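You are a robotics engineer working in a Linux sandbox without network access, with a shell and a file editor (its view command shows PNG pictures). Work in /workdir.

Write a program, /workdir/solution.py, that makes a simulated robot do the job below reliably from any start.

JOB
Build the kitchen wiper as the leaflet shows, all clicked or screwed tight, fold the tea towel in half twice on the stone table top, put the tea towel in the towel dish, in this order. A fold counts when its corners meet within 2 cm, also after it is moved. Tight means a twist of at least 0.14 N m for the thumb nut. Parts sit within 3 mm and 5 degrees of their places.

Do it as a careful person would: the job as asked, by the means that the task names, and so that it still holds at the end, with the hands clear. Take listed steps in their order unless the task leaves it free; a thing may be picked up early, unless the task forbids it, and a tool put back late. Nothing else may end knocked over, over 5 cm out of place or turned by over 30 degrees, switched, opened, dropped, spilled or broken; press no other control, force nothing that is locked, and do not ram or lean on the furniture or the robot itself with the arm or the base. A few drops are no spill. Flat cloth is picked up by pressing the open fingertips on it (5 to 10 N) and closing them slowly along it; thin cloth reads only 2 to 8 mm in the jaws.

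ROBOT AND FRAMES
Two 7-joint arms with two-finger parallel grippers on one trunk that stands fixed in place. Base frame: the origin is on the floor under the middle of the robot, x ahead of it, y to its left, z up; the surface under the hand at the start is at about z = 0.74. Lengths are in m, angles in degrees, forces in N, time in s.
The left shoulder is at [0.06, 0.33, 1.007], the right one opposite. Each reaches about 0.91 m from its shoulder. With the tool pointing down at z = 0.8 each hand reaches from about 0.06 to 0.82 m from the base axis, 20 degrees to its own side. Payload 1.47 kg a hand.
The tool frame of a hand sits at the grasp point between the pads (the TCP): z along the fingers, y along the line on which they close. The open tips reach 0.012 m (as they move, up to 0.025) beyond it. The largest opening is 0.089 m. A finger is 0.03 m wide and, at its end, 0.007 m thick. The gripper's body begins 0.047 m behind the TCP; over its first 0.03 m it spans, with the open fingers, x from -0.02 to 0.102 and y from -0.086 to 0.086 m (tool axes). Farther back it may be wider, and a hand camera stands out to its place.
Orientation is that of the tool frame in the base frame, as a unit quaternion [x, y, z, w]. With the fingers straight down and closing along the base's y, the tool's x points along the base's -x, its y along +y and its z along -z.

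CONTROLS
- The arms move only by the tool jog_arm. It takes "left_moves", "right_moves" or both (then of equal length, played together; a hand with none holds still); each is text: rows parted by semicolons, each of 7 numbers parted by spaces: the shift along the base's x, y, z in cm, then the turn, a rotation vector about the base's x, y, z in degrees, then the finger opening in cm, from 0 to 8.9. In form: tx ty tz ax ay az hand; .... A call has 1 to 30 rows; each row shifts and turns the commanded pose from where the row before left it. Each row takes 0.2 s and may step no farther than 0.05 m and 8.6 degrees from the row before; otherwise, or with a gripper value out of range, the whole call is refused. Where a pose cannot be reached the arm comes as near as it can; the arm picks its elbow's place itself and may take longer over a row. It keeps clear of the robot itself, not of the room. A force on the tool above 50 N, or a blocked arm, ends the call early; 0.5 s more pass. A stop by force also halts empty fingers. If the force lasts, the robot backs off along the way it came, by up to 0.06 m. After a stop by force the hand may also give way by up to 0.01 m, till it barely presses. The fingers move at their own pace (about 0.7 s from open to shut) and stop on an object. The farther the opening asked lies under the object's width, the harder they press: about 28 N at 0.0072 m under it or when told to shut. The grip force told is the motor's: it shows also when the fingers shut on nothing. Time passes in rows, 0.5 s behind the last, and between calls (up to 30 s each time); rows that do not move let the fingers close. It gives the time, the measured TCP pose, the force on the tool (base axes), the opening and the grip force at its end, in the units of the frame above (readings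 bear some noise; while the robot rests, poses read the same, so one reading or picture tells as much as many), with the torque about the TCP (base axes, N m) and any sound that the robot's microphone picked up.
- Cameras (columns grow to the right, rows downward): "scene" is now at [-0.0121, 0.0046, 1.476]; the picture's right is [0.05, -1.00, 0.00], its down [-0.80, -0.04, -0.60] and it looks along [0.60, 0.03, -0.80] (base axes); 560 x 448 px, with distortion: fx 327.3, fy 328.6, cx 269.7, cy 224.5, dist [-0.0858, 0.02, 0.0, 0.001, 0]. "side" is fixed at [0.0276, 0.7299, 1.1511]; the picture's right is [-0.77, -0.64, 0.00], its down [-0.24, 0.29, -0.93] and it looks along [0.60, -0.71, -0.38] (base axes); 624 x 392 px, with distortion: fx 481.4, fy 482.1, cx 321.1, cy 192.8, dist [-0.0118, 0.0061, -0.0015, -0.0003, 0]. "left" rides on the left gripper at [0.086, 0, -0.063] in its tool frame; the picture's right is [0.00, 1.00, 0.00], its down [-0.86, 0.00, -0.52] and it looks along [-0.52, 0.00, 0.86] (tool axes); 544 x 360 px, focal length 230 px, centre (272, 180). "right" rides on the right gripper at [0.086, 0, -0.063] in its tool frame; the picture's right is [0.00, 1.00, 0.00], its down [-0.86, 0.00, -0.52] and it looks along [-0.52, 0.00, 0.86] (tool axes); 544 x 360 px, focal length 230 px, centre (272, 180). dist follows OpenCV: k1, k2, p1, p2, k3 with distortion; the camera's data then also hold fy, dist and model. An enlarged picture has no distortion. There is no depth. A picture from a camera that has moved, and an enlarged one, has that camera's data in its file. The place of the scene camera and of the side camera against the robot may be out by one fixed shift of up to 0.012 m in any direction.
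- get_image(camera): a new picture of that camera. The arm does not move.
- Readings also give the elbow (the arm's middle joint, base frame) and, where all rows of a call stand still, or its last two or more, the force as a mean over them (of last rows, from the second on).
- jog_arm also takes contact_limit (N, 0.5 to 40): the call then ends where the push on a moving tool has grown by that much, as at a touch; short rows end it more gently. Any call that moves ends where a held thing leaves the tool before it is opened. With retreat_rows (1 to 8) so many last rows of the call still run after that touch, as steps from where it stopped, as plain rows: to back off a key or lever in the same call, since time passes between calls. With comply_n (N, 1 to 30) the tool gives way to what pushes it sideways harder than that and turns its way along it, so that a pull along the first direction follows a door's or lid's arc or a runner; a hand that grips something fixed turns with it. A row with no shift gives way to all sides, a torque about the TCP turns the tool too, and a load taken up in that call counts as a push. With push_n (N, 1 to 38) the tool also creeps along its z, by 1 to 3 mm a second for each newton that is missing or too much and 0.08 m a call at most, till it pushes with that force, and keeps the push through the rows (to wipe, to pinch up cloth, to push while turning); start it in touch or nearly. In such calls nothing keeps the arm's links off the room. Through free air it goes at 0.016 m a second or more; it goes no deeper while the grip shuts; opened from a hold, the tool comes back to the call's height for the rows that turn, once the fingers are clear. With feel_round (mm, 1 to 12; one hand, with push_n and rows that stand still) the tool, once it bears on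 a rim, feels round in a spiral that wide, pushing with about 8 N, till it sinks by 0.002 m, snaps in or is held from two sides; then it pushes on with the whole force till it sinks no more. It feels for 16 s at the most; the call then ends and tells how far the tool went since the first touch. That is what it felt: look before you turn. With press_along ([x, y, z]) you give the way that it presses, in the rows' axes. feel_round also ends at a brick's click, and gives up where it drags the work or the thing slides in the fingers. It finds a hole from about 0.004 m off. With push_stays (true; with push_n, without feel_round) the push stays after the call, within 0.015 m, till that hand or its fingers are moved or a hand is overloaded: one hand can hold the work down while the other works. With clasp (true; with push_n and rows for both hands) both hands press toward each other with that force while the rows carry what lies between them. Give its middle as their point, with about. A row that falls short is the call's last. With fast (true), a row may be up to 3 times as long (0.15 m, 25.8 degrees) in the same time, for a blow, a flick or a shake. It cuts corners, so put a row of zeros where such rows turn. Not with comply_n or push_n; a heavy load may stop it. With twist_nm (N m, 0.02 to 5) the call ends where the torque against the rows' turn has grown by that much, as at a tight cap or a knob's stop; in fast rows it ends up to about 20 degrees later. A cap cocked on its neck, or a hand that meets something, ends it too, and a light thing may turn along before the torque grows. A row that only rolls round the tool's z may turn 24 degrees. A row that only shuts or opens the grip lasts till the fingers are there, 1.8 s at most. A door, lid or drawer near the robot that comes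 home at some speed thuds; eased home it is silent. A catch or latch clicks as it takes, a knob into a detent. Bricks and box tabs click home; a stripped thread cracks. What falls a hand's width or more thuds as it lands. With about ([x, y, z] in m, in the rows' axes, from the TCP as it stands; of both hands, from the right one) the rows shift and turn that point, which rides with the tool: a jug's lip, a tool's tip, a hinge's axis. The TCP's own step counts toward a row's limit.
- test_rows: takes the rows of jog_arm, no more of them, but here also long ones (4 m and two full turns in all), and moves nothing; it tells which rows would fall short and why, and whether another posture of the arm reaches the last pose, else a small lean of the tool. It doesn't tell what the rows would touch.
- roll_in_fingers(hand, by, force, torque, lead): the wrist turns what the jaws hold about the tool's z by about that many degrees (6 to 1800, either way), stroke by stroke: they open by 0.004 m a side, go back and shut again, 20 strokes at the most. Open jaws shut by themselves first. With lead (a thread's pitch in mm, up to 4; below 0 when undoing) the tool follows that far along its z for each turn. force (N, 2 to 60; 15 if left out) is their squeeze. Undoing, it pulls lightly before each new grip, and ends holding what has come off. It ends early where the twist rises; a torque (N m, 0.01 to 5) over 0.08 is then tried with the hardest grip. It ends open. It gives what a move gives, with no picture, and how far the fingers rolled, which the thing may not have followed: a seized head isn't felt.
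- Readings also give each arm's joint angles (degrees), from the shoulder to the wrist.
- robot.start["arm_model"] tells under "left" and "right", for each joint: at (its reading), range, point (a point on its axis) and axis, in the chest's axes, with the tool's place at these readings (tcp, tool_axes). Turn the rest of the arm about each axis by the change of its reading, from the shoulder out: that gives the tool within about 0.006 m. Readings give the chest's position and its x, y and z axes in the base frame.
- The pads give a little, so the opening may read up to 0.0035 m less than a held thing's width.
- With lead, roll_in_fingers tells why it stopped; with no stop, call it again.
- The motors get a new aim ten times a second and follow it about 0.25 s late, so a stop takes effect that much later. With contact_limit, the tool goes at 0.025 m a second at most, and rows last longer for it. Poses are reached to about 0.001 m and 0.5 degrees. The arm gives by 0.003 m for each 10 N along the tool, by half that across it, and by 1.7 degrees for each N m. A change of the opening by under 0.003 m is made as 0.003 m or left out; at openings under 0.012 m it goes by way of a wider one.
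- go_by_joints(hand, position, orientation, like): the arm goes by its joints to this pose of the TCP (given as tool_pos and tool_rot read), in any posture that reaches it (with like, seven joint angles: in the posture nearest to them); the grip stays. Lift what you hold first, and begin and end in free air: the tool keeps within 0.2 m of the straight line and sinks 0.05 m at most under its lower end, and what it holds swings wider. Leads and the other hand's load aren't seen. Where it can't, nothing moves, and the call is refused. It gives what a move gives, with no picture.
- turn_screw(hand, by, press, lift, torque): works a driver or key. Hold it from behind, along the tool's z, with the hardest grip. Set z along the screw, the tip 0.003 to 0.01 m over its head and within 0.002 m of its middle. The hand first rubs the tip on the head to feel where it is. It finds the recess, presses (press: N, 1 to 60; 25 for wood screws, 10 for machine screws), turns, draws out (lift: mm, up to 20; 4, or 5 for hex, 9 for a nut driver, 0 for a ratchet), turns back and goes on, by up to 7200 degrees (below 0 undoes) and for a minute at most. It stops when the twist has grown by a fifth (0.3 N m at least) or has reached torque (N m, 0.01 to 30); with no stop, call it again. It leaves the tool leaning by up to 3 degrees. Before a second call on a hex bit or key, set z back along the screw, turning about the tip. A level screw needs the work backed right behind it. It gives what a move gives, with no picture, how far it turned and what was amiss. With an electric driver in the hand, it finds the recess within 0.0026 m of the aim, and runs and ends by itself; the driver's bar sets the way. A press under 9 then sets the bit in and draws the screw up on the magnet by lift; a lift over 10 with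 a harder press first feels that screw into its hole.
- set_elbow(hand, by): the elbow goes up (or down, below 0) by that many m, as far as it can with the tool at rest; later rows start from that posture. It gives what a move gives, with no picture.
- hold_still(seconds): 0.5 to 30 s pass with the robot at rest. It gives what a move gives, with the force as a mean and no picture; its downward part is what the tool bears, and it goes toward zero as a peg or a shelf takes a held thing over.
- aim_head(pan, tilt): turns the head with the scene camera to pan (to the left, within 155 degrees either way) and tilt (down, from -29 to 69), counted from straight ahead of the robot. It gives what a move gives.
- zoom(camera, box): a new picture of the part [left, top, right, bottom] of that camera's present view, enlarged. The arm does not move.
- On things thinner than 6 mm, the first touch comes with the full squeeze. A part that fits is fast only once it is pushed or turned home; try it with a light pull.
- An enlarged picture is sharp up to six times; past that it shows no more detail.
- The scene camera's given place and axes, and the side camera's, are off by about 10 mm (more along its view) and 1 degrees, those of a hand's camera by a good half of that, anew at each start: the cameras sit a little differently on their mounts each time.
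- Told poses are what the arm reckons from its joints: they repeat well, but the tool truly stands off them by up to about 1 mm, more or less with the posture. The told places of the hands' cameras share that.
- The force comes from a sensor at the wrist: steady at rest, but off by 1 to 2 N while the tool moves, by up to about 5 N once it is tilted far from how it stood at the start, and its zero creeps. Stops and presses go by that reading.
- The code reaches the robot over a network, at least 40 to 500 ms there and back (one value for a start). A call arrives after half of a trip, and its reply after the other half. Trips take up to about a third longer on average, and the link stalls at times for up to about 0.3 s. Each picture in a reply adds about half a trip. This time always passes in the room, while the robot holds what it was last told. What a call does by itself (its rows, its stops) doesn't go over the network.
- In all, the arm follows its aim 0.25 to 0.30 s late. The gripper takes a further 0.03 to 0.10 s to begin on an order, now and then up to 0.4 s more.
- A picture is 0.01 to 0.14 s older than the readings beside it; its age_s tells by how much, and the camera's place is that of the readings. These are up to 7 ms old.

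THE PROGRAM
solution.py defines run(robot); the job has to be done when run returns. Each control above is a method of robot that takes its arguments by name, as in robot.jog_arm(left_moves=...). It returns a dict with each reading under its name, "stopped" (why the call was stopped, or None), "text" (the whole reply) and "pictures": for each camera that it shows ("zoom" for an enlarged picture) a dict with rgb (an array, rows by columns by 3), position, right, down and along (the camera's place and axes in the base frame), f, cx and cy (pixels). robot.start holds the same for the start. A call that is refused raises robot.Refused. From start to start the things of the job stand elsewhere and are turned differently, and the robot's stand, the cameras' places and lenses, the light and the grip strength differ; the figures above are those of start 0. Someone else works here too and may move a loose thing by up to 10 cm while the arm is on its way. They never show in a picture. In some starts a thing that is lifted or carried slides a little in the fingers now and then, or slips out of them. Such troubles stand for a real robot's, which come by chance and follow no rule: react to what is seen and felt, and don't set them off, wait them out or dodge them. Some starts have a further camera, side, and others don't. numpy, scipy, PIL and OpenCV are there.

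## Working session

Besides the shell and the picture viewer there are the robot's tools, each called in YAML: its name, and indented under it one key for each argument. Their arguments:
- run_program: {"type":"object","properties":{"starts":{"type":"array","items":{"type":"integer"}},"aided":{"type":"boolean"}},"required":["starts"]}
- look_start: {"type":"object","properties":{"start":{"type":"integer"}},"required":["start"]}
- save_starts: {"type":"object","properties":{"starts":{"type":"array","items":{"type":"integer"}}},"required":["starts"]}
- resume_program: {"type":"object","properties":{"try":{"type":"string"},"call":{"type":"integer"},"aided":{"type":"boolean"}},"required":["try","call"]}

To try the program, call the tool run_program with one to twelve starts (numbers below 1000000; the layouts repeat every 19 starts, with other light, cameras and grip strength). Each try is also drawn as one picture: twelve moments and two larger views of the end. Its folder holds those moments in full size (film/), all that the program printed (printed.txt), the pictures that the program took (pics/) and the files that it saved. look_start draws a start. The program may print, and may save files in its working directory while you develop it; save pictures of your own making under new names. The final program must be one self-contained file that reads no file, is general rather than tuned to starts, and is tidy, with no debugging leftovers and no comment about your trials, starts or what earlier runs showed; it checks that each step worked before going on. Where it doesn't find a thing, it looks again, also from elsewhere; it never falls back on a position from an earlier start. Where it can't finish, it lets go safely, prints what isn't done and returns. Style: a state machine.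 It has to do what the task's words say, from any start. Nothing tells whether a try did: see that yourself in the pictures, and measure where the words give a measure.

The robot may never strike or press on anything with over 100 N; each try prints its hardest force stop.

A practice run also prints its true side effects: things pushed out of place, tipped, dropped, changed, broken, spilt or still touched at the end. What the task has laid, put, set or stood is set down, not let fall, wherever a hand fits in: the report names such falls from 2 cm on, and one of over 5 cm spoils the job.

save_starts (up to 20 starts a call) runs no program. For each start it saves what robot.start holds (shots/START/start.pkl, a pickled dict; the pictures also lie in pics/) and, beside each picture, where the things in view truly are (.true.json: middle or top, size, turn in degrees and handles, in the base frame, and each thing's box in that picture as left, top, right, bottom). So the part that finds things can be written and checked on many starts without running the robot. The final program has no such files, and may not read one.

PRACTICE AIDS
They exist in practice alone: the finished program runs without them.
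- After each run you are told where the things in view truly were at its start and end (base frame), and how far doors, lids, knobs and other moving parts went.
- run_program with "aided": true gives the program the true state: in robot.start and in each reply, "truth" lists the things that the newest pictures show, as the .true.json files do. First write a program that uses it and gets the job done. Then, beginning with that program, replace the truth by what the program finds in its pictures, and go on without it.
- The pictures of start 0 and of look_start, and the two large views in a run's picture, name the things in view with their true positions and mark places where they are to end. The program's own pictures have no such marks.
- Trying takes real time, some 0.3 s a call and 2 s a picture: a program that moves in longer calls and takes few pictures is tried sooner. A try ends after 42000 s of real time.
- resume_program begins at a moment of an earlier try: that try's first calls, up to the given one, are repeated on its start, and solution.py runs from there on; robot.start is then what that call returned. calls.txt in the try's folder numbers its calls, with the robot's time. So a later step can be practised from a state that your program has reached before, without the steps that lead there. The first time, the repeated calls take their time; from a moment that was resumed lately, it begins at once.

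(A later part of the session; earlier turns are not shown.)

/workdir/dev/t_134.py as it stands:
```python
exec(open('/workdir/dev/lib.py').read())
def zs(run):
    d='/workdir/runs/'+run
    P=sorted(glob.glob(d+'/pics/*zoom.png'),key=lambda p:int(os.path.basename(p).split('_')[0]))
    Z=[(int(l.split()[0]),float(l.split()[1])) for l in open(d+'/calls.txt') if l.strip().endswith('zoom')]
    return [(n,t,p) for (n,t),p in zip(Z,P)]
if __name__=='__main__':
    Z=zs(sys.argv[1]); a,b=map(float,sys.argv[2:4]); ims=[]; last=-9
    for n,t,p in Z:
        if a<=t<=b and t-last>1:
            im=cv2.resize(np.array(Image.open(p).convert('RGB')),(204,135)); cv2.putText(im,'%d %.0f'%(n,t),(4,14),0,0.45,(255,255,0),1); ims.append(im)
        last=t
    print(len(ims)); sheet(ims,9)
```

```bash
cd /workdir/dev; cat lib.py; python3 t_134.py 080_start161 440 940; awk '$2>440 && $2<560' ../runs/080_start161/calls.txt | cut -c1-150 | head -70
```

```text
import glob,os,pickle,json,sys
_d=os.path.dirname(os.path.abspath(__file__))
for _f in sorted(glob.glob(_d+'/p[0-9]*.py')):
    exec(compile(open(_f).read(),_f,'exec'))
np.set_printoptions(precision=4,suppress=True,linewidth=170)
from PIL import Image
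def overlay(view,items,scale=2):
    im=cv2.resize(np.clip(view.colour*140,0,255).astype(np.uint8),None,fx=scale,fy=scale,interpolation=cv2.INTER_CUBIC)
    for shape,frame,*bl in items:
        for p in view.outline(shape,frame,*bl)[3]:
            cv2.circle(im,tuple(np.round(((p+0.5)*scale-0.5)*8).astype(int).tolist()),6,(0,255,0),-1,cv2.LINE_AA,3)
    return im
def sheet(ims,cols=3,out='/workdir/pics/m.png',scale=1):
    if scale!=1: ims=[cv2.resize(i,None,fx=scale,fy=scale,interpolation=cv2.INTER_AREA) for i in ims]
    h=max(i.shape[0] for i in ims); w=max(i.shape[1] for i in ims)
    W=np.zeros((h*((len(ims)+cols-1)//cols),w*min(cols,len(ims)),3),np.uint8)
    for j,i in enumerate(ims): W[h*(j//cols):h*(j//cols)+i.shape[0],w*(j%cols):w*(j%cols)+i.shape[1]]=i
    Image.fromarray(W).save(out)
def load_pic(path):
    p=json.load(open(path[:-4]+'.json')); p['rgb']=np.array(Image.open(path).convert('RGB')); return p
def true_things(s):
    th={}
    for f in sorted(glob.glob(f'/workdir/shots/{s%19}/pics/*.true.json')):
        for t in json.load(open(f))['things']: th[(t['name'],tuple(t.get('centre',t.get('top'))))]=t
    return list(th.values())
def true_frame(t):
    f=Frame.level(at_height(t['centre'],0.74),t['yaw'])
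    o={'rubber strip':4,'wiper handle':-93.75}.get(t['name'],0)
    return Frame(f.world([0,o*MM,0]),f.axes)
log=print
def load_ck(path):
    table={'dish':DISH,**{'k%d'%i:k for i,k in enumerate(KINDS)},**{'w%d'%i:k for i,k in enumerate(WORK_KINDS) if i},**{'s%d'%i:k for i,k in enumerate(SEATS)},'robot':None}
    class U(pickle.Unpickler):
        def persistent_load(s,k): return table[k]
        def find_class(s,m,n): return globals()[n] if n in globals() and not m.startswith(('numpy','scipy','builtins','copyreg')) else super().find_class(m,n)
    return U(open('/workdir/runs/'+path,'rb')).load()
def draw(*a): pass
COUNT=[0]
def shot(*a): pass
def seen(*a): pass
def gaps(*a): pass
def load_cloth(path,remask=False):
    z=np.load(path); pl=Plan.__new__(Plan); pl.step=MM; pl.z=float(z['z']); pl.low=z['low']; pl.raw=z['raw'].astype(np.float32)/160; pl.colour=z['colour'].astype(np.float32)/160; pl.seen=z['seen']
    c=Cloth(pl,z['mask']); c.true=z['true']; return c
Arm.is_stuck=False; Folder.scoops=0
def zooms(run):
    d='/workdir/runs/'+run
    P=sorted(glob.glob(d+'/pics/*zoom.png'),key=lambda p:int(os.path.basename(p).split('_')[0]))
    Z=[(int(l.split()[0]),l.split()[2]) for l in open(d+'/log.txt') if re.match(r'\d+ zoom',l)]
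    return [(n,s,p) for (n,s),p in zip(Z,P)]
def recovery(run,k=0):
    """job at k-th recover, the tour views of it, truth lines"""
    L=open('/workdir/runs/'+run+'/log.txt').read().split('\n')
    i=[i for i,l in enumerate(L) if l.startswith('CHECKPOINT') and l.endswith('recover')][k]; n=int(L[i].split()[1])
    j=next(j for j in range(i+2,len(L)) if L[j].startswith('STATE')); m=max(int(l.split()[0]) for l in L[i:j] if re.match(r'\d+ ',l))
    job=load_ck(run+'/ck%04d.pkl'%n)
    V=[View(load_pic(p),job.hands.eyes[getattr(job.body,s)].error,0.0888,getattr(job.hands.eyes[getattr(job.body,s)],'stone',STONE)) for c,s,p in zooms(run) if n<c<=m]
    return job,V,[l for l in L[i:j] if l.startswith('   ')]
Eye.stone=STONE
67
246 440.3 s jog_arm
247 444.8 s jog_arm
248 445.0 s zoom
249 445.3 s zoom
250 446.3 s jog_arm
251 447.4 s jog_arm
252 448.3 s jog_arm
253 450.1 s jog_arm
254 451.5 s jog_arm
255 453.4 s jog_arm
256 454.3 s jog_arm
257 455.2 s jog_arm
258 456.2 s jog_arm
259 457.3 s jog_arm
260 459.3 s jog_arm
261 460.6 s jog_arm
262 461.9 s jog_arm
263 462.8 s jog_arm
264 463.9 s jog_arm
265 464.0 s zoom
266 469.7 s jog_arm
267 469.9 s zoom
268 471.0 s jog_arm
269 473.5 s jog_arm
270 474.6 s jog_arm
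271 481.2 s jog_arm
272 482.5 s go_by_joints
273 486.2 s jog_arm
274 486.4 s zoom
275 486.7 s zoom
276 486.9 s zoom
277 491.5 s jog_arm
278 491.7 s zoom
279 491.9 s zoom
280 492.2 s zoom
281 495.8 s jog_arm
282 495.9 s zoom
283 496.2 s zoom
284 496.4 s zoom
285 501.3 s jog_arm
286 501.4 s zoom
287 501.7 s zoom
288 501.9 s zoom
289 512.3 s jog_arm
290 512.5 s zoom
291 515.5 s jog_arm
292 515.7 s zoom
293 518.5 s jog_arm
294 518.6 s zoom
295 521.6 s jog_arm
296 521.8 s zoom
297 532.5 s jog_arm
298 533.4 s jog_arm
299 534.3 s jog_arm
300 536.8 s jog_arm
301 537.9 s jog_arm
302 544.6 s jog_arm
303 546.5 s jog_arm
304 546.6 s zoom
305 546.9 s zoom
306 547.2 s zoom
307 551.8 s jog_arm
308 551.9 s zoom
309 552.2 s zoom
310 552.4 s zoom
311 554.8 s jog_arm
312 555.0 s zoom
313 555.2 s zoom
314 555.5 s zoom
```

View /workdir/pics/m.png

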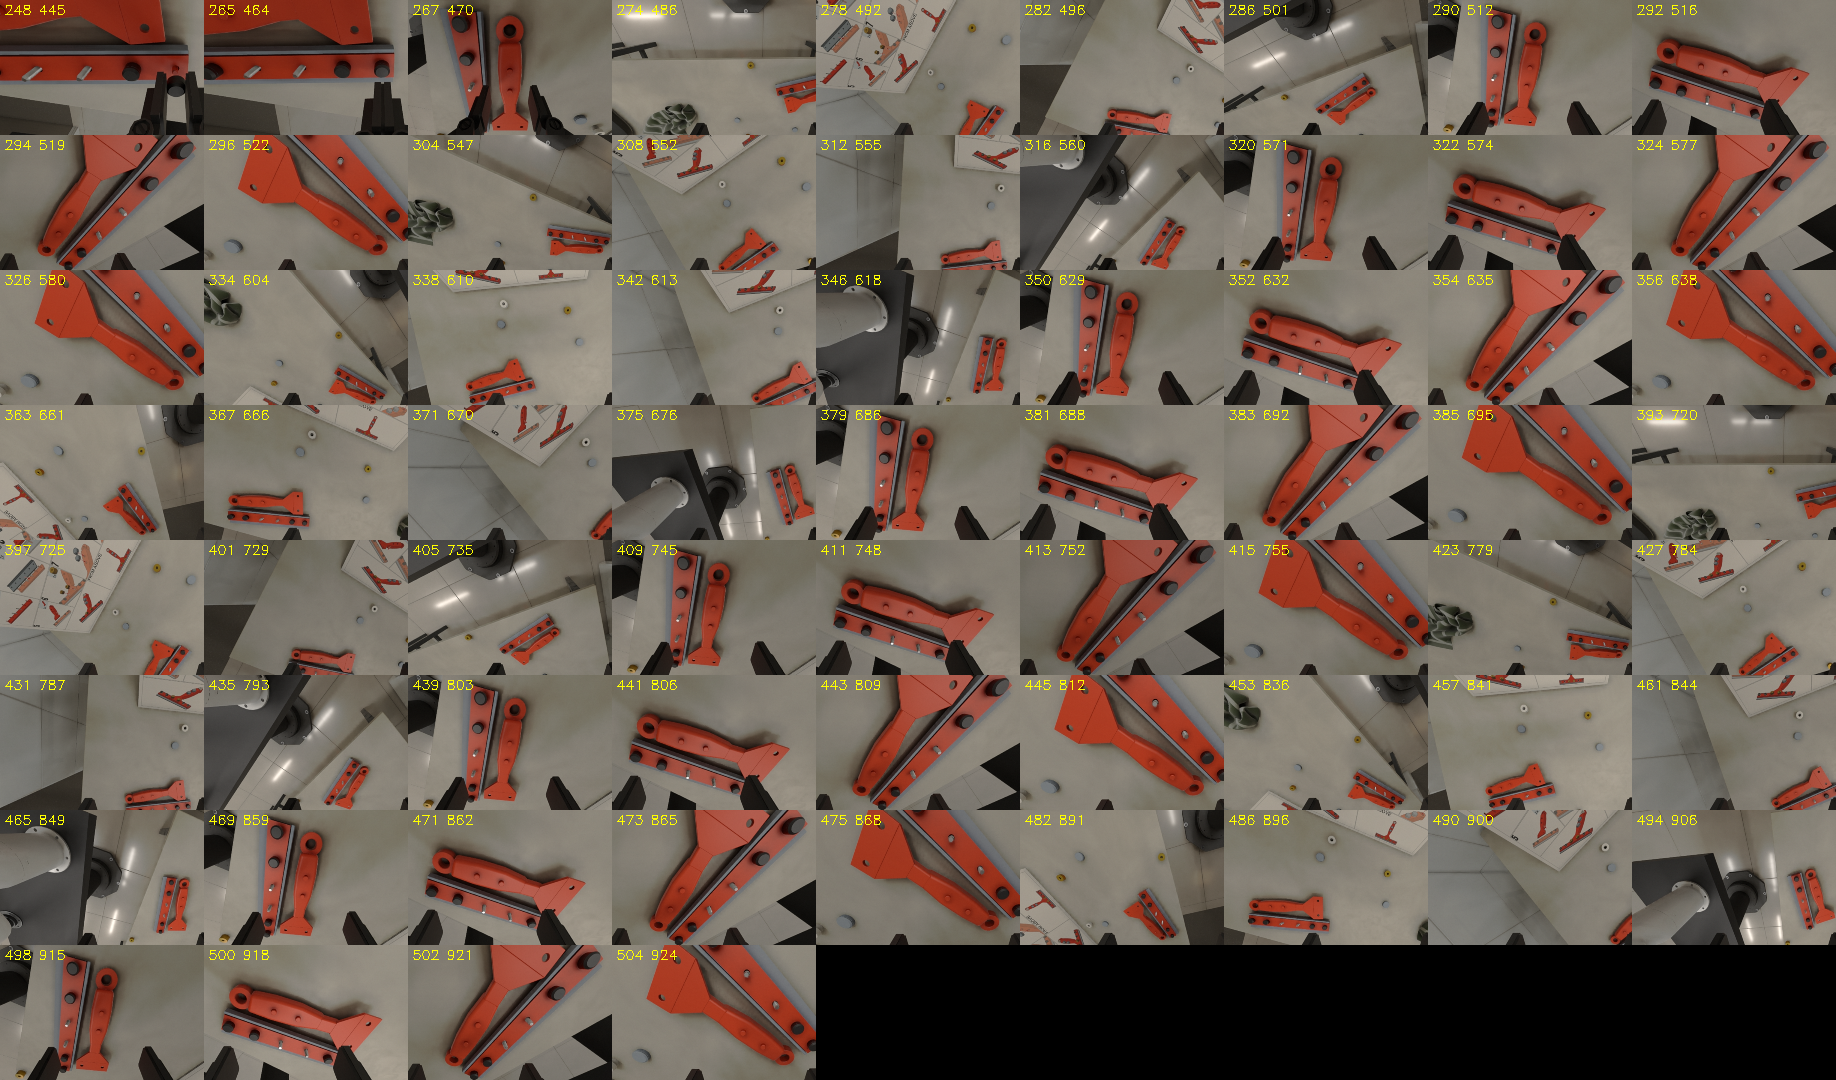

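```bash
cd /workdir/dev; cat p3_parts.py
```

```text
# ---------------------------------------------------------------- the wiper's parts
# All parts have z = 0 at their underside. In the head's frame x runs along the head and y
# towards the end of the handle. Lengths in this section are in mm.

STUDS, PEGS = (-24, 24), (-108, -68, 68, 108)
PAD_PEGS, EYE = (102, 138), 186


def rounded_section(y, half_width, bottom, top, radius):
    """A cross-section of the handle, with rounded corners."""
    return np.array([[side * (half_width - radius + radius * math.cos(angle)), y,
                      level + way * radius * math.sin(angle)]
                     for side in (-1, 1) for way, level in ((-1, bottom + radius), (1, top - radius))
                     for angle in np.radians([0, 30, 60, 90])]) * MM


def stud(x, bottom):
    return turned([(2.9, bottom), (2.9, 32.5), (1.8, 34)], x, count=12)


def peg(x, bottom):
    return turned([(3, bottom), (3, 25), (2.2, 25.8)], x, count=12)


HEAD_PLATE = np.vstack([block((-120, 120), (-15, 15), (1, 6)), block((-119, 119), (-14, 14), (0, 7))])
SEATED_BAR = np.vstack([block((-120, 120), (-14.5,), (11, 19)), block((-120, 120), (14.5,), (18, 19))])
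STRIP_LIP = block((-120.5, 120.5), (15, 20), (0, 11))
HANDLE_SOLIDS = [
    np.vstack([block((-36.9, 36.9), (-14.5, 14.3), (19.3, 24)), block((-11, 11), (44.8,), (19.3, 24))]),
    np.vstack([rounded_section(y, 10.6, 8.5, 24, 1.5) for y in (36.8, 68)]),
    np.vstack([rounded_section(y, half, 0, 24, 5.5)
               for y, half in ((62, 11.2), (100, 16.9), (140.5, 16.9), (171.6, 13.6))]),
    turned([(16, 0), (16, 15.6)], 0, EYE)]


@dataclass(frozen=True, eq=False)
class Kind:
    """A kind of part: how it looks, where its body is, and how it is gripped."""

    name: str
    count: int
    shape: Shape
    body: list
    colour: str
    height: float
    grip_width: float
    grip_point: tuple = (0, 0)
    grip_floor: float = 0.8
    grip_offsets: tuple = (0, -9, 9)
    long_axis: float = None
    grip_yaw: float = 0
    reversible: bool = False
    shaded_shape: Shape = None

    @property
    def close_shape(self):
        """Its look on the work, in the shade of the hand."""
        return self.shaded_shape or self.shape

    @property
    def fallen_shape(self):
        """Its look however it lies; the strip's lip is part of its outline then."""
        return replace(self.shape, solids=self.body, blinds=[]) if self is STRIP else self.close_shape

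    @property
    def is_round(self):
        return self.long_axis is None

    def tops(self):
        """Points that cover the top of each of its solids."""
        points = []
        for solid in self.body:
            outline = solid[hull_order(solid[:, :2] / MM), :2]
            grid = np.stack(np.meshgrid(*(np.linspace(low, high, math.ceil((high - low) / 0.003) + 1)
                                          for low, high in zip(outline.min(axis=0), outline.max(axis=0)))), axis=-1)
            grid = np.vstack([outline, grid.reshape(-1, 2)])
            grid = grid[inside_convex(outline / MM, grid / MM, 0.1)]
            points.append(np.c_[grid, np.full(len(grid), solid[:, 2].max())])
        return np.vstack(points)


def round_kind(name, count, profile, mixes, colour, shape=None, **grip):
    solid = turned(profile)
    radii, heights = zip(*profile)
    return Kind(name, count, shape or Shape([solid], mixes), [solid], colour, max(heights),
                2 * max(radii), **grip)


ALONG_BAR = (0, -35, 35, -70, 70)
HEAD = Kind("wiper head", 1,
            Shape([HEAD_PLATE] + [peg(x, 7) for x in PEGS], (RED,), blinds=[stud(x, 7) for x in STUDS],
                  details=[Shape([stud(x, 7) for x in STUDS], (STEEL,))]),
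            [HEAD_PLATE] + [stud(x, 7) for x in STUDS] + [peg(x, 7) for x in PEGS],
            "red", 7, 53.8, grip_floor=12, long_axis=0, grip_yaw=90, reversible=True)
STRIP = Kind("rubber strip", 1,
             Shape([block((-120.5, 120.5), (-28, 17), (4,))], (BLUE,),
                   [ring(3.65, 4, x) for x in STUDS + PEGS], [STRIP_LIP]),
             [block((-120.5, 120.5), (-28, 20), (0, 4)), STRIP_LIP],
             "blue", 4, 4, grip_point=(0, 18), grip_floor=5, grip_offsets=ALONG_BAR, long_axis=0)
BAR = Kind("clamp bar", 1,
           Shape([block((-120, 120), (-14.5, 14.5), (0, 8))], (RED,),
                 [ring(3.6, 8, x) for x in STUDS + PEGS]),
           [block((-120, 120), (-14.5, 14.5), (0, 8))], "red", 8, 29, grip_offsets=ALONG_BAR,
           long_axis=0, reversible=True)
HANDLE = Kind("wiper handle", 1,
              Shape(HANDLE_SOLIDS, (RED,), [ring(3.7, 24, x) for x in STUDS] + [ring(7.9, 15.5, 0, EYE)]),
              HANDLE_SOLIDS, "red", 20, 34, grip_point=(0, 120), grip_floor=4, long_axis=90, grip_yaw=90)
BUTTON = round_kind("black button", 4, [(7.9, 0), (7.9, 8.8), (6, 10.8)], (DARK,), "black", grip_floor=2)
NUT = round_kind("thumb nut", 2, [(10.65, 0), (10.65, 12)], (YELLOW,), "yellow",
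                 shaded_shape=Shape([turned([(10.65, 0), (10.65, 12)])], (YELLOW, STEEL, DARK)))
PAD = round_kind("grip pad", 2, [(12.5, 0), (12.5, 8), (10.7, 9.8)], ((-2, 0, 2), DARK), "blue")
EYELET_SOLIDS = [turned([(7, 0), (7.6, 0.8), (7.6, 10)]), turned([(10.8, 10), (10.8, 17.4), (10.2, 18)])]
EYELET = round_kind("hanging eyelet", 1, [(10.8, 0), (10.8, 18)], (), "white", grip_floor=11.5,
                    shape=Shape([ring(10.75, 17.6)], (BRIGHT,), [ring(4.4, 17)]),
                    shaded_shape=Shape(EYELET_SOLIDS, (BRIGHT, DARK, STEEL)))
DISH_SOLID = np.vstack([ring(radius, z, x, y, 24) for x, y in itertools.product((-57, 57), (-20, 20))
                        for radius, z in ((77, 33), (77, 30), (63, 0))])
DISH = Kind("towel dish", 1, Shape([DISH_SOLID], (DARK,), play=1.5 * MM),
            [DISH_SOLID, block((-160, 160), (-35, 35), (28, 36))], "black", 33, 194, long_axis=0, reversible=True)
KINDS = (HEAD, STRIP, BAR, HANDLE, BUTTON, NUT, PAD, EYELET)


@dataclass(eq=False)
class Part:
    kind: Kind
    frame: Frame
    merit: float = 0.0
    inspected: bool = False

    @property
    def middle(self):
        return self.frame.world(np.array([*self.kind.grip_point, self.kind.height / 2]) * MM)

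    @property
    def solids(self):
        return [self.frame.world(points) for points in self.kind.body]

    @property
    def tops(self):
        return self.frame.world(self.kind.tops)

    @property
    def bottom(self):
        return np.vstack(self.solids)[:, 2].min()

    @property
    def lies_flat(self):
        return self.frame.axes[2, 2] > 1 - 1e-9 and abs(self.frame.pos[2] - TABLE_Z) < 1e-6

    @property
    def is_toppled(self):
        return self.frame.axes[2, 2] < 0.75

    def turned(self, rotation):
        """The part turned about its middle by a rotation vector in its own axes."""
        return Part(self.kind, Frame(self.middle, turn_by(self.frame.axes @ rotation)) @ self.frame.shifted(-self.middle))

    def faces_like(self, frame):
        return frame.axes[:, 0] @ self.frame.axes[:, 0] > 0

    def facing_as_before(self, frame):
        """A new frame for the part; if its outline is the same either way round, the one that is turned less."""
        return frame @ HALF_TURN if self.kind.reversible and not self.faces_like(frame) else frame

    def covers(self, point):
        return np.hypot(*(self.tops - point)[:, :2].T).min() < 4 * MM


@dataclass(frozen=True, eq=False)
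class Seat:
    """A step of the leaflet: a part's place on the head, and the turns that it may have there.

    `entry` is the height over that place at which the part first meets its pegs, and `rest` the
    greatest height at which it is on them. `aside` is where to hold it so that the hand camera
    can see past it, and `press_at` where the fingers can press on it without meeting the handle.
    `opening` is how far they have to open so that they do not wedge on the work when they let go.
    """

    kind: Kind
    place: tuple
    turns: tuple
    entry: float
    rest: float
    aside: tuple = (0, 0, 0)
    press_at: tuple = (0, 0, 0)
    opening: float = 0.0

    def frames(self, head):
        return [head @ Frame.level(np.array(self.place) * MM, turn) for turn in self.turns]

    @property
    def solids(self):
        return Part(self.kind, self.frames(NO_ERROR)[0]).solids


ANY_TURN = (0, 90, 180, 270)
SEATS = [Seat(STRIP, (0, 0, 7), (0,), 27, 3, (0, -48, 0)),
         Seat(BAR, (0, 0, 11), (0, 180), 23, 8, (0, -48, 0)),
         *(Seat(BUTTON, (x, 0, 19), (90, 270), 7, 3.5) for x in (-68, 68, -108, 108)),
         Seat(HANDLE, (0, 0, 0), (0,), 15, 3, (0, -110, 25)),
         *(Seat(NUT, (x, 0, 24), ANY_TURN, 10, 8) for x in STUDS),
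         *(Seat(PAD, (0, y, 24), (90, 270), 5, 3, opening=41) for y in PAD_PEGS),
         Seat(EYELET, (0, EYE, 6), (90, 270), 10, 7.5, press_at=(0, 6, 0))]
HANDLE_STEP = [seat.kind for seat in SEATS].index(HANDLE)


def work_kind(count):
    """The wiper after so many steps, known by the outline of its uppermost long parts."""
    if count == 0:
        return HEAD
    added = [solid for seat in SEATS[:count] for solid in seat.solids]
    small = [solid for seat in SEATS[:count] if seat.kind.is_round for solid in seat.solids]
    posts = [stud(x, 11) for x in STUDS] + [peg(x, 11) for x in PEGS]
    wiper = replace(HEAD, name="wiper", body=HEAD.body + added, grip_floor=21)
    if count == 1:
        shape = Shape([block((-120.5, 120.5), (-28, 17), (11,)), added[1]], (BLUE,), blinds=posts,
                      details=[Shape([peg(x, 11) for x in PEGS], (RED,))])
        return replace(wiper, shape=shape, colour="blue", height=11, reversible=False)
    if count <= HANDLE_STEP:
        details = [Shape([stud(x, 19) for x in STUDS], (STEEL,)), Shape(small, (DARK,))][:1 + bool(small)]
        return replace(wiper, shape=Shape([SEATED_BAR], (RED,), blinds=posts + small, details=details), height=19)
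    shape = Shape([SEATED_BAR] + HANDLE_SOLIDS, (RED,), blinds=posts + small,
                  details=[Shape(small[:4], (DARK,))], play=1.5 * MM)
    if count == HANDLE_STEP + 1:
        return replace(wiper, shape=shape, height=20, long_axis=90, grip_floor=26, reversible=False)
    return replace(HANDLE, name="wiper", body=wiper.body, shape=shape)


WORK_KINDS = [work_kind(count) for count in range(len(SEATS) + 1)]


def bearer_shape(step):
    """The outline of what bears the seat of a step; the handle has some play on the studs."""
    whole = WORK_KINDS[step].shape
    if step <= HANDLE_STEP:
        return whole
    if SEATS[step].kind is NUT:
        return replace(whole, solids=[SEATED_BAR], blinds=whole.blinds + HANDLE_SOLIDS, play=0.0)
    return Shape(HANDLE_SOLIDS, (RED,), blinds=whole.blinds + [SEATED_BAR])


# ---------------------------------------------------------------- finding things


def disc(radius):
    span = np.arange(-math.ceil(radius), math.ceil(radius) + 1)
    return (np.hypot(*np.meshgrid(span, span)) <= radius).astype(np.uint8)


class Plan:
    """A view redrawn as seen from straight above; rows run along x and columns along y."""

    def __init__(self, view, low, high, z, step=MM, blinds=()):
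        self.low, self.z, self.step = np.array(low[:2], float), z, step
        rows, columns = (np.arange(a, b, step) for a, b in zip(low[:2], high[:2]))
        points = np.stack(np.broadcast_arrays(rows[:, None], columns, z), axis=-1)
        u, v = np.moveaxis(view.project(points).astype(np.float32), -1, 0)
        free = np.full(view.rgb.shape[:2], 255, np.uint8)
        for blind in [*view.blinds, *blinds]:
            cv2.fillConvexPoly(free, np.clip(view.hull(blind), -2e4, 2e4).astype(np.int32), 0)
        rays = points - view.camera.pos
        self.slant = np.hypot(rays[..., 0], rays[..., 1]) / -rays[..., 2]
        self.seen = (self.slant < 2.2) & (cv2.remap(free, u, v, cv2.INTER_LINEAR) == 255)
        shrink = max(0.5, 0.4 * step / view.pixel_size(view.on_level(view.size / 2, z)))
        self.raw = cv2.remap(cv2.GaussianBlur(view.colour, (0, 0), shrink), u, v, cv2.INTER_LINEAR)
        self.colour = self.raw / self.bare_top()

    def take_in(self, other):
        """Take over what another plan of the same area shows from more nearly above."""
        better = other.seen & (~self.seen | (other.slant < self.slant))
        for layer in ("raw", "colour", "slant", "seen"):
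            getattr(self, layer)[better] = getattr(other, layer)[better]
        return self

    def bare_top(self):
        """The colour that the table top has at each place, shadows included."""
        red, green, blue = np.moveaxis(self.raw, -1, 0)
        stone = self.seen & (green > 0.62) & (abs(red - green) < 0.08) & (abs(blue - green + 0.03) < 0.1)
        size = (int(0.07 / self.step) | 1,) * 2
        weight = stone.astype(np.float32)
        total = cv2.blur(self.raw * weight[..., None], size)
        return (total + 0.02) / (cv2.blur(weight, size)[..., None] + 0.02)

    def point(self, column, row):
        return np.array([*(self.low + self.step * np.array([row, column])), self.z])

    def points(self, mask):
        return np.c_[self.low + self.step * np.argwhere(mask), np.full(int(mask.sum()), self.z)]

    def pixels(self, points):
        return ((np.asarray(points)[..., :2] - self.low) / self.step)[..., ::-1]

    def under(self, points):
        """The mask of what lies under the convex hull of the points."""
        hull = cv2.convexHull(self.pixels(points).round().astype(np.int32))
        return cv2.fillConvexPoly(np.zeros(self.seen.shape, np.uint8), hull, 1) > 0

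    def sample(self, mask, points):
        """A mask's values at these points; it is empty beyond the plan."""
        columns, rows = np.moveaxis(self.pixels(points), -1, 0)
        return ndimage.map_coordinates(mask, [rows, columns], order=0)

    def mask(self, colour):
        red, green, blue = np.moveaxis(self.colour, -1, 0)
        if colour == "red":
            found = (red - green > 0.3) & (green - blue < 0.28) & (red > 1.45 * green)
        elif colour == "yellow":
            found = (green - blue > 0.28) & (red > 0.97 * green)
        elif colour == "blue":
            found = blue - red > 0.09 + 0.05 * green
        elif colour == "green":
            found = (green - red > 0.025 * (green + 0.1)) & (green - blue > 0.11 * (green + 0.1)) & (green < 0.8)
        elif colour == "dull":
            found = (green < 0.68) & (red < green + 0.06)
        elif colour == "black":
            found = (self.colour.max(axis=2) < 0.58) & (red < green + 0.1) & (blue > 0.8 * green)
        else:
            found = self.white_rings()
        return found & self.seen

    def white_rings(self):
        """Discs round the places where a bright ring encloses a darker hole."""
        light = self.colour[..., 2] * 0.5 + self.colour[..., 1] * 0.5
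        scale = MM / self.step
        hole, inner, outer = (np.pad(disc(r * scale), math.ceil(10 * scale) - math.ceil(r * scale))
                              .astype(np.float32) for r in (3, 6, 10))
        band = (outer - inner) / (outer - inner).sum()
        rim = cv2.filter2D(light, -1, band)
        unevenness = np.sqrt(np.maximum(cv2.filter2D(light ** 2, -1, band) - rim ** 2, 0))
        depth = rim - cv2.filter2D(light, -1, hole / hole.sum())
        tint = cv2.filter2D(abs(self.colour[..., 0] - self.colour[..., 2]), -1, band)
        cores = (rim > 1.04) & (depth > 0.2 + unevenness) & (tint < 0.2)
        return cv2.dilate(cores.astype(np.uint8), disc(9 * scale)) > 0


def blobs(mask, smallest, largest=np.inf):
    """The connected patches of a mask whose area in pixels lies between the bounds."""
    count, labels, stats, _ = cv2.connectedComponentsWithStats(mask.astype(np.uint8))
    return [labels == index for index in range(1, count)
            if smallest <= stats[index, cv2.CC_STAT_AREA] <= largest]


def round_guesses(kind, plan):
    radius = kind.grip_width / 2 * MM / plan.step
    mask = cv2.morphologyEx(plan.mask(kind.colour).astype(np.uint8), cv2.MORPH_CLOSE, disc(radius / 3))
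    mask = cv2.morphologyEx(mask, cv2.MORPH_OPEN, disc(radius / 2))
    for blob in blobs(mask, 1.2 * radius ** 2, 9 * radius ** 2):
        yield Frame.level(at_height(plan.points(blob).mean(axis=0), TABLE_Z))


def main_directions(plan, blob):
    """The bearings of a patch's long axis and of its longest straight sides."""
    points = plan.points(blob)[:, :2]
    directions = [bearing(np.linalg.eigh(np.cov(points.T))[1][:, 1])]
    contour = max(cv2.findContours(blob.astype(np.uint8), cv2.RETR_EXTERNAL, cv2.CHAIN_APPROX_NONE)[0], key=len)
    corners = cv2.approxPolyDP(contour, 6 * MM / plan.step, True)[:, 0, ::-1] * plan.step
    for side in sorted(np.roll(corners, 1, axis=0) - corners, key=np.linalg.norm, reverse=True)[:6]:
        if np.linalg.norm(side) > 0.06 and all(abs(wrap(bearing(side) - known, 180)) > 4 for known in directions):
            directions.append(bearing(side))
    return directions


def long_guesses(kind, plan):
    """Slide the part's footprint over each large patch of its colour."""
    mask = cv2.morphologyEx(plan.mask(kind.colour).astype(np.uint8), cv2.MORPH_CLOSE, disc(2 * MM / plan.step))
    half = round(0.21 / plan.step)
    for blob in blobs(mask, 0.0025 / plan.step ** 2):
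        signs = np.where(blob, 1.0, -1.0 * (plan.seen & (mask == 0))).astype(np.float32)
        left, top, width, height = cv2.boundingRect(blob.astype(np.uint8))
        signs = np.pad(signs, 2 * half)[top:top + height + 4 * half, left:left + width + 4 * half]
        guesses = []
        for direction, flip in itertools.product(main_directions(plan, blob), (0, 180)):
            turn = Frame.level([0, 0, 0], direction - kind.long_axis + flip)
            footprint = np.zeros((2 * half + 1,) * 2, np.uint8)
            for solid in kind.shape.solids:
                pixels = turn.world(solid)[:, 1::-1] / plan.step + half
                cv2.fillConvexPoly(footprint, pixels[hull_order(pixels)].round().astype(np.int32), 1)
            stencil = 1.5 * footprint - 0.5 * cv2.dilate(footprint, disc(8 * MM / plan.step))
            scores = cv2.matchTemplate(signs, stencil.astype(np.float32), cv2.TM_CCORR)
            _, score, _, (column, row) = cv2.minMaxLoc(scores / abs(stencil).sum())
            place = plan.point(left + column - half, top + row - half)
            guesses.append((score, Frame(at_height(place, TABLE_Z), turn.axes)))
        guesses.sort(key=lambda guess: -guess[0])
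        for score, frame in guesses[:1 if kind.long_axis else 4]:
            if score > max(0.42, guesses[0][0] - 0.15):
                yield frame


def has_studs(view, frame):
    """Whether two grey studs stand among red pegs there, as on the head but not on the clamp bar."""
    def redness(xs):
        red, green, _ = view.colours_at(frame.world(block(xs, (0,), (11, 14, 17)))).T
        return np.mean((red - green) / (red + green + 0.1)) if len(red) else np.nan
    return bool(redness(PEGS) - redness(STUDS) > 0.17)


def blade_balance(view, frame, blinds):
    """Which way round the strip lies under the clamp bar: near 1 as it would at this frame, near -1 the other way."""
    pixels = view.project(frame.world(block(range(-114, 115, 4), range(-45, 46), (11,))))
    pixels = pixels[view.shows(pixels, [*blinds, frame.world(SEATED_BAR)])]
    red, _, blue = cv2.blur(view.colour, (3, 3))[tuple(pixels.round().astype(int).T[::-1])].T
    this, other = (np.any([inside_convex(view.hull(way.world(solid)), pixels, 0) for solid in SEATS[0].solids], axis=0)
                   for way in (frame, frame @ HALF_TURN))
    agrees = ((blue > 1.08 * red) == this)[this != other]
    return np.sum(2 * agrees - 1) / (len(agrees) + 100)


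def shows_hole(view, part):
    """Tells a button or a pad that lies on its back by the dark hole in it."""
    inner, outer = (view.colours_at(part.middle + ring(radius, part.kind.height / 2)).sum() for radius in (1.5, 5.5))
    return inner < 0.7 * outer


def find_parts(view, kinds, low, high, blinds=(), freedom=ON_TABLE):
    """The parts of these kinds that the view shows between two corners of the table."""
    found, plans = [], {}
    for kind in kinds:
        z = TABLE_Z + (kind.height if kind is EYELET or not kind.is_round else kind.height / 2) * MM
        style = (round(z / 0.01), MM if kind.is_round else 2 * MM)
        if style not in plans:
            plans[style] = Plan(view, low, high, z, style[1], blinds)
        guesses = (round_guesses if kind.is_round else long_guesses)(kind, plans[style])
        parts = [Part(kind, *fit_shape(kind.shape, guess, [view], freedom,
                                       (2.5 if kind.is_round else 6) * MM, blinds)) for guess in guesses]
        for part in sorted(parts, key=lambda part: -part.merit):
            repeated = any(other.kind is kind and distance(other.middle, part.middle) < 0.02 for other in found)
            mistaken = kind in (BAR, *WORK_KINDS[:2]) and has_studs(view, part.frame) == (kind is BAR)
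            if part.merit > 0.5 and not repeated and not mistaken:
                found.append(part)
    return found


def meeting_point(start, ray, other_start, other_ray):
    """Where the rays from two cameras meet, or None."""
    base = other_start - start
    depths = np.linalg.lstsq(np.c_[ray, -other_ray], base, rcond=None)[0]
    meet = depths.min() > 0.1 and np.linalg.norm(depths[0] * ray - depths[1] * other_ray - base) < 3 * MM
    return start + depths[0] * ray if meet and np.linalg.norm(base) > 0.05 else None


def fallen_guesses(kind, views, low, high, blinds):
    """Rough frames for a part that may lie on top of something."""
    z = TABLE_Z + 0.014
    if not kind.is_round:
        return [guess.raised(height) for view in views
                for guess in long_guesses(kind, Plan(view, low, high, z + kind.height * MM, 2 * MM, blinds))
                for height in (0.006, 0.022)]
    rays = [(view.camera.pos, unit(at_height(guess.pos, z) - view.camera.pos))
            for view in views for guess in round_guesses(kind, Plan(view, low, high, z, MM, blinds))]
    points = [meeting_point(*ray, *other) for ray, other in itertools.combinations(rays, 2)]
    return [Frame(point).raised(-kind.height / 2 * MM) for point in points if point is not None and 0 < point[2] - TABLE_Z < 0.05]


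def fitted(part, views, blinds, freedom=ANY_WAY):
    """The part, moved so that it fits those of the views that show it."""
    views = [view for view in views if view.shows(view.project(part.tops), blinds).any()]
    reach = (4 if part.kind.is_round else 12) * MM
    return Part(part.kind, *fit_shape(part.kind.fallen_shape, part.frame, views, freedom, reach, blinds))


def fit_fallen(kind, guesses, views, blinds, taken):
    """The part that fits best at one of the guesses, however it lies, other than at the places that are taken."""
    def lies_apart(part, places, gap):
        return all(np.linalg.norm(part.middle - place) > gap for place in places)

    if kind.is_round:
        turns = [[0, 0, 0], [180, 0, 0], *(90 * heading(angle) for angle in range(0, 360, 45))]
    else:
        turns = [angle * heading(kind.long_axis) for angle in (0, -35, 35)]
    tried, found = list(taken), []
    for guess in (Part(kind, frame) for frame in guesses):
        if lies_apart(guess, tried, 0.008):
            tried.append(guess.middle)
            found += [fitted(guess.turned(turn), views, blinds) for turn in turns]
    found = [part for part in found if lies_apart(part, taken, 0.008 if kind.is_round else 0.06)]
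    best = max(found, key=lambda part: part.merit + 0.02 * part.frame.axes[2, 2], default=Part(kind, NO_ERROR))
    if (kind in (BUTTON, PAD) and best.frame.tilt < 25
            and best.is_toppled != (np.mean([shows_hole(view, best) for view in views]) > 0.4)):
        best = best.turned([180, 0, 0])
    best = fitted(best, views, blinds)
    flat = fitted(Part(kind, Frame.level(at_height(best.frame.pos, TABLE_Z), best.frame.yaw)), views, blinds, ON_TABLE)
    is_flat = flat.merit > best.merit - 0.05 or abs(best.tops - flat.tops)[:, 2].max() < 2.2 * MM
    return replace(best, frame=flat.frame) if is_flat and not best.is_toppled else best


def mount_error(parts, views, measured=False):
    """How a hand camera really sits, so that all its views agree on where the parts lie.

    The parts' places are solved for as well, unless they have been measured before.
    """
    matches = []
    for (index, part), view in itertools.product(enumerate(parts), views):
        frame, merit = fit_shape(part.kind.shape, part.frame, [view], (20, 20, 15, 0.7, 0.7, 10), 12 * MM)
        match = Match.find(view, part.kind.shape, frame, MM)
        if merit > 0.6 and len(match.points) > 60:
            matches.append((index, match))

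    def misses(values):
        error = nudged(NO_ERROR, values[:6])
        placed = [nudged(part.frame, [0, 0, 0, 0, 0, 0] if measured else [x, y, 0, 0, 0, yaw])
                  for part, (x, y, yaw) in zip(parts, values[6:].reshape(-1, 3))]
        return np.concatenate([match.misses(placed[index], match.view.told @ error) for index, match in matches]
                              + [0.01 * values])

    if len({match.view.told.pos.tobytes() for _, match in matches}) < (2 if measured else 3):
        raise Setback("too few clear views to find out how the hand camera sits")
    values = optimize.least_squares(misses, np.zeros(6 + 3 * len(parts)), loss="soft_l1").x
    result = optimize.least_squares(misses, values, loss="cauchy", f_scale=0.5)
    if np.median(abs(result.fun)) > (1.3 if measured else 0.7):
        raise Setback("the views of the hand camera do not agree")
    return nudged(NO_ERROR, result.x[:6])
```

```bash
cd /workdir/dev; python3 t_134.py 080_start156 290 450; awk '$2>295 && $2<400' ../runs/080_start156/calls.txt | tr '\n' ';' | sed 's/ s / /g'
```

```text
19
200 297.1 jog_arm;201 297.1 zoom;202 298.0 jog_arm;203 300.2 jog_arm;204 301.9 jog_arm;205 302.9 jog_arm;206 303.0 zoom;207 306.6 jog_arm;208 307.4 jog_arm;209 314.0 jog_arm;210 316.2 jog_arm;211 316.3 zoom;212 316.4 zoom;213 316.5 zoom;214 320.9 jog_arm;215 321.0 zoom;216 321.1 zoom;217 321.1 zoom;218 324.6 jog_arm;219 324.6 zoom;220 324.7 zoom;221 324.8 zoom;222 329.4 jog_arm;223 329.5 zoom;224 329.6 zoom;225 329.7 zoom;226 344.5 jog_arm;227 345.4 jog_arm;228 348.6 jog_arm;229 348.7 zoom;230 348.8 zoom;231 348.9 zoom;232 354.1 jog_arm;233 354.2 zoom;234 354.3 zoom;235 354.4 zoom;236 357.4 jog_arm;237 357.5 zoom;238 357.6 zoom;239 357.6 zoom;240 376.0 jog_arm;241 378.2 jog_arm;242 378.3 zoom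;243 378.4 zoom;244 378.5 zoom;245 378.6 zoom;246 379.5 jog_arm;247 382.1 jog_arm;248 383.9 go_by_joints;249 386.9 jog_arm;250 386.9 zoom;251 387.0 zoom;252 387.1 zoom;253 391.6 jog_arm;254 391.6 zoom;255 391.7 zoom;256 391.8 zoom;257 394.0 jog_arm;258 394.1 zoom;259 394.2 zoom;260 394.2 zoom;261 398.9 jog_arm;262 398.9 zoom;263 399.0 zoom;264 399.1 zoom;
```

View /workdir/pics/m.png

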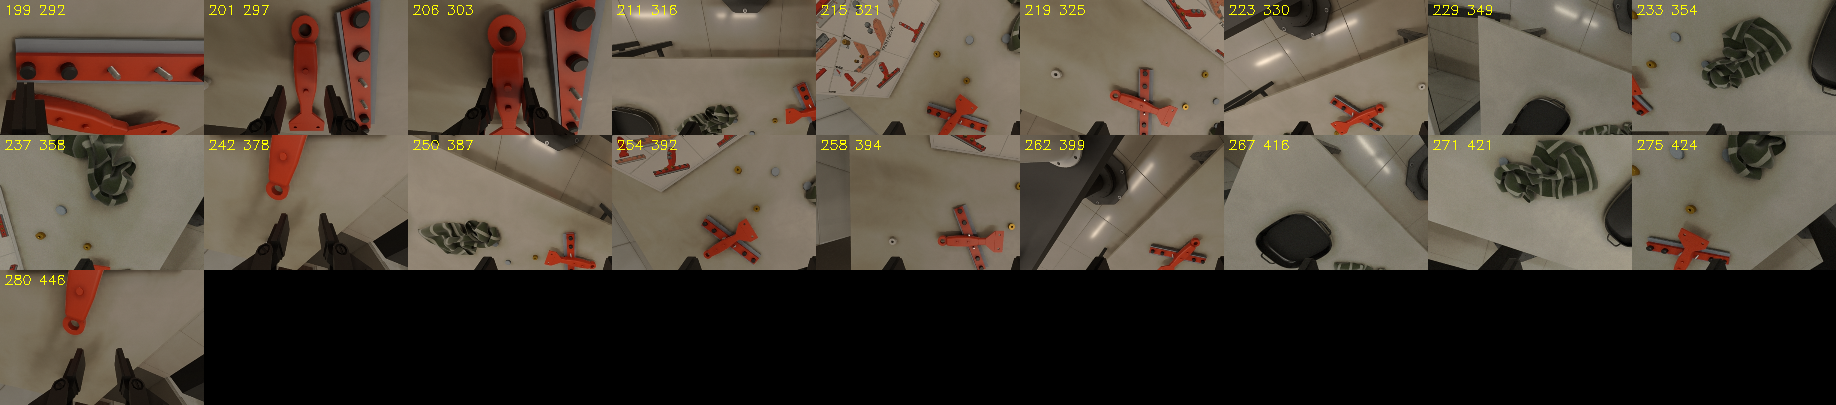

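```bash
cd /workdir/dev; cat t_134b.py | head -40; cat ../runs/080_start156/pics/005_zoom.json | head -c 600; echo; sed -n 215,330p p6_wiper.py; nproc
```

```text
exec(open('/workdir/dev/t_134.py').read().split("if __name__")[0])
run='074_start134'; Z=zs(run)
stone=STONE
def V(a,b,e=NO_ERROR): return [View(load_pic(p),e,0.0888,stone) for n,t,p in Z if a<=n<=b]
def sight(views,kinds,fr=ON_TABLE): return [(p,v.pixel_size(p.middle)) for v in views for p in find_parts(v,kinds,(0.44,PARTS_LOW[1]),TABLE_HIGH,(),fr)]
vs=V(1,18); rough=merged(sight(vs,(HANDLE,BAR,HEAD),(30,30,15,0,0,20)))
rough=[Part(p.kind,Frame.level(at_height(p.frame.pos,TABLE_Z),p.frame.yaw)) for p in rough]
e=mount_error(rough,vs); rough=merged(sight(V(1,18,e),(HANDLE,BAR,HEAD))); e=mount_error(rough,V(1,18,e)+V(19,26,e)*2); print(e.pos*1000)
K=WORK_KINDS[1]
for tour,close in (((261,276),None),((261,290),None),((314,329),None),((314,342),(353,359)),((372,387),(406,412)),((427,442),(452,458)),((472,487),(488,494))):
    S=sight(V(*tour,e),[K]); print(tour,[(p.frame.pos[:2].round(3).tolist(),round(p.frame.yaw),round(p.merit,2),round(px*1000,2)) for p,px in S])
    M=merged(S,0.6); print('  merged',[(p.frame.pos,round(p.frame.yaw)) for p in M])
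    if close and M:
        cv=V(*close,e)
        for turn in (0,180):
            f=M[0].frame@Frame.level([0,0,0],turn)
            a=fitted(Part(K,f),cv,()); b=fitted(Part(K,f),cv,(),ON_TABLE); c=fit_fallen(K,[f],cv,(),[])
            print('   ',round(f.yaw),'free',round(a.merit,2),a.frame.pos,round(a.frame.tilt,1),'flat',round(b.merit,2),b.frame.pos,'fallen',round(c.merit,2),c.lies_flat,round(c.frame.tilt,1))
{"position": [0.2742, 0.0789, 1.1441], "right": [-0.0036, 1.0, -0.0012], "down": [0.8543, 0.0037, 0.5197], "along": [0.5197, 0.0009, -0.8543], "f": 328.5, "cx": 388.6, "cy": 257.1, "age_s": 0.038}
            if distance(before.pos, work.frame.pos) < 0.008:
                break
        if any(self.seat.aside):
            hands.carry(self.seat_frame(grasp).raised(above))
        hands.measure_hold()
        return self.seat_frame(grasp)

    def seat_frame(self, grasp):
        frames = self.seat_frames(grasp, 0.0)
        if not frames:
            raise Setback(f"the hand cannot bring the {grasp.part.kind.name} to its place")
        return frames[0]

    def insert(self, frame):
        """Lower the held part onto its pegs; returns whether it went on."""
        arm, seat = self.arm, self.seat
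        seated = self.hands.load.tool_for(frame)
        self.hands.move_load(arm.path([seated.raised((seat.entry + 10) * MM)]))
        self.hands.body.sounds.clear()
        unloaded = arm.force[2]
        arm.come_down_to(seated.raised((seat.entry + 3) * MM))
        if abs(arm.force[2] - unloaded) > 3 and not self.snapped:
            arm.back_off(0.02)
            raise Setback(f"the {seat.kind.name} touches the work too early")
        log("  off", (arm.pose.pos - seated.pos) * 1000, rotation_vector(arm.pose.axes @ seated.axes.T))
        bottom = Frame(at_height(arm.aim.pos, seated.pos[2] - MM), arm.aim.axes)
        for _ in range(3):
            touch = arm.lower(bottom, 5, 0.002) - MM
            log("  left", (arm.pose.pos - seated.pos) * 1000)
            if seat.kind in SNAP_KINDS or touch > seat.rest * MM:
                arm.push(10)
                log("  pushed", (arm.pose.pos - seated.pos) * 1000)
            left = arm.pose.pos[2] - seated.pos[2]
            if left < seat.rest * MM or touch - left < 4 * MM:
                break
        if not grips(arm, seat.kind):
            raise Lost(f"the {seat.kind.name} slipped out of the fingers")
        return left < seat.rest * MM or self.snapped or not self.comes_off(unloaded)

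    def comes_off(self, unloaded):
        """Draw the held part back. If the work comes along, the part has caught hold, and is set down again."""
        arm, pressed = self.arm, self.arm.pose
        arm.back_off(0.02)
        is_free = unloaded - arm.force[2] < 1.0
        if not is_free:
            arm.lower(pressed, 5)
        return is_free

    def over_top(self, height):
        """The pose with shut fingertips this high over the top of the seated part."""
        top = self.bench.work.frame.world((np.add(self.seat.place, self.seat.press_at) + self.seat.kind.height * UP) * MM)
        return tool_frame(top + (tip_length(0.0) + height) * UP, yaw_and_lean(self.arm.aim)[0])

    def feel_top(self):
        """Touch the part's top with shut fingers; returns how much too high it stands."""
        arm = self.arm
        arm.reach(self.over_top(0.014))
        arm.stay(opening=0.0)
        if arm.width > 3 * MM:
            raise Lost("the wiper hangs in the fingers")
        return arm.lower(self.over_top(-0.003), 4, 0.003) - 0.003

    def press_home(self):
        """Press on the part's top, harder and harder, until it snaps in; returns whether it is home."""
        arm = self.arm
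        self.feel_top()
        for before, force in zip((0, *PRESSES), PRESSES):
            arm.push(force, before)
            if self.snapped:
                break
        excess = arm.pose.pos[2] - self.over_top(0).pos[2]
        log("  pressed", force, self.snapped, excess * 1000)
        arm.back_off(0.03)
        return self.snapped or abs(excess + 0.8 * MM) < 0.6 * MM

    def stroke(self, angle, rate, push, twist):
        """Turn the nut, pressing so that the work cannot turn along; returns whether it got stuck."""
        arm = self.arm
        arm.stay(opening=0.0)
        if not grips(arm, NUT):
            raise Lost("the thumb nut is not between the fingers")
        unloaded = arm.aim.pos
        arm.move(arm.aim.shifted(arm.drawn_in(push) - GIVE * push * UP))
        stopped = arm.spin(min(angle, arm.roll(arm.aim) - STROKE_END), rate, twist_nm=twist)["stopped"]
        plate = self.seat.frames(self.bench.work.frame)[0].pos[2]
        scraping = arm.pose.pos[2] - tip_length(arm.width) < plate + 0.7 * MM
        arm.move(Frame(unloaded, arm.aim.axes))
        arm.stay(opening=NUT_OPENING)
        return "torque" in (stopped or "") and not scraping

    def screw_down(self):
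        """Run the nut down its stud in long strokes, then tighten it slowly."""
        arm, place = self.arm, self.seat.frames(self.bench.work.frame)[0].pos
        grip = place + (tip_length(NUT.grip_width * MM) + 0.0065) * UP
        if self.hands.load:
            self.hands.load = None
            self.stroke(360, 23, 11, SNUG)
        else:
            arm.reach(tool_frame(grip + 0.025 * UP, yaw_and_lean(arm.aim)[0]), opening=NUT_OPENING)
            if arm.lower(tool_frame(grip, yaw_and_lean(arm.aim)[0]), 4) > 2 * MM:
                raise Lost("the fingers met something on their way to the thumb nut")
        snug, slow_strokes = False, 0
        for _ in range(18):
            arm.move(tool_frame(grip, yaw_and_lean(arm.aim)[0]))
            arm.spin(min(0.0, arm.roll(arm.aim) - (STROKE_END + 45 if snug else 360 - STROKE_END)))
            if not snug:
                snug = self.stroke(360, 23, 11, SNUG)
            elif self.stroke(40, 2.5, 16, TIGHT):
                return
            else:
                slow_strokes += 1
                snug = slow_strokes % 2 == 1
        raise Setback("the thumb nut does not get tight")

    def go_to_seat(self):
        """Bring the empty hand over the place of this step."""
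2
```

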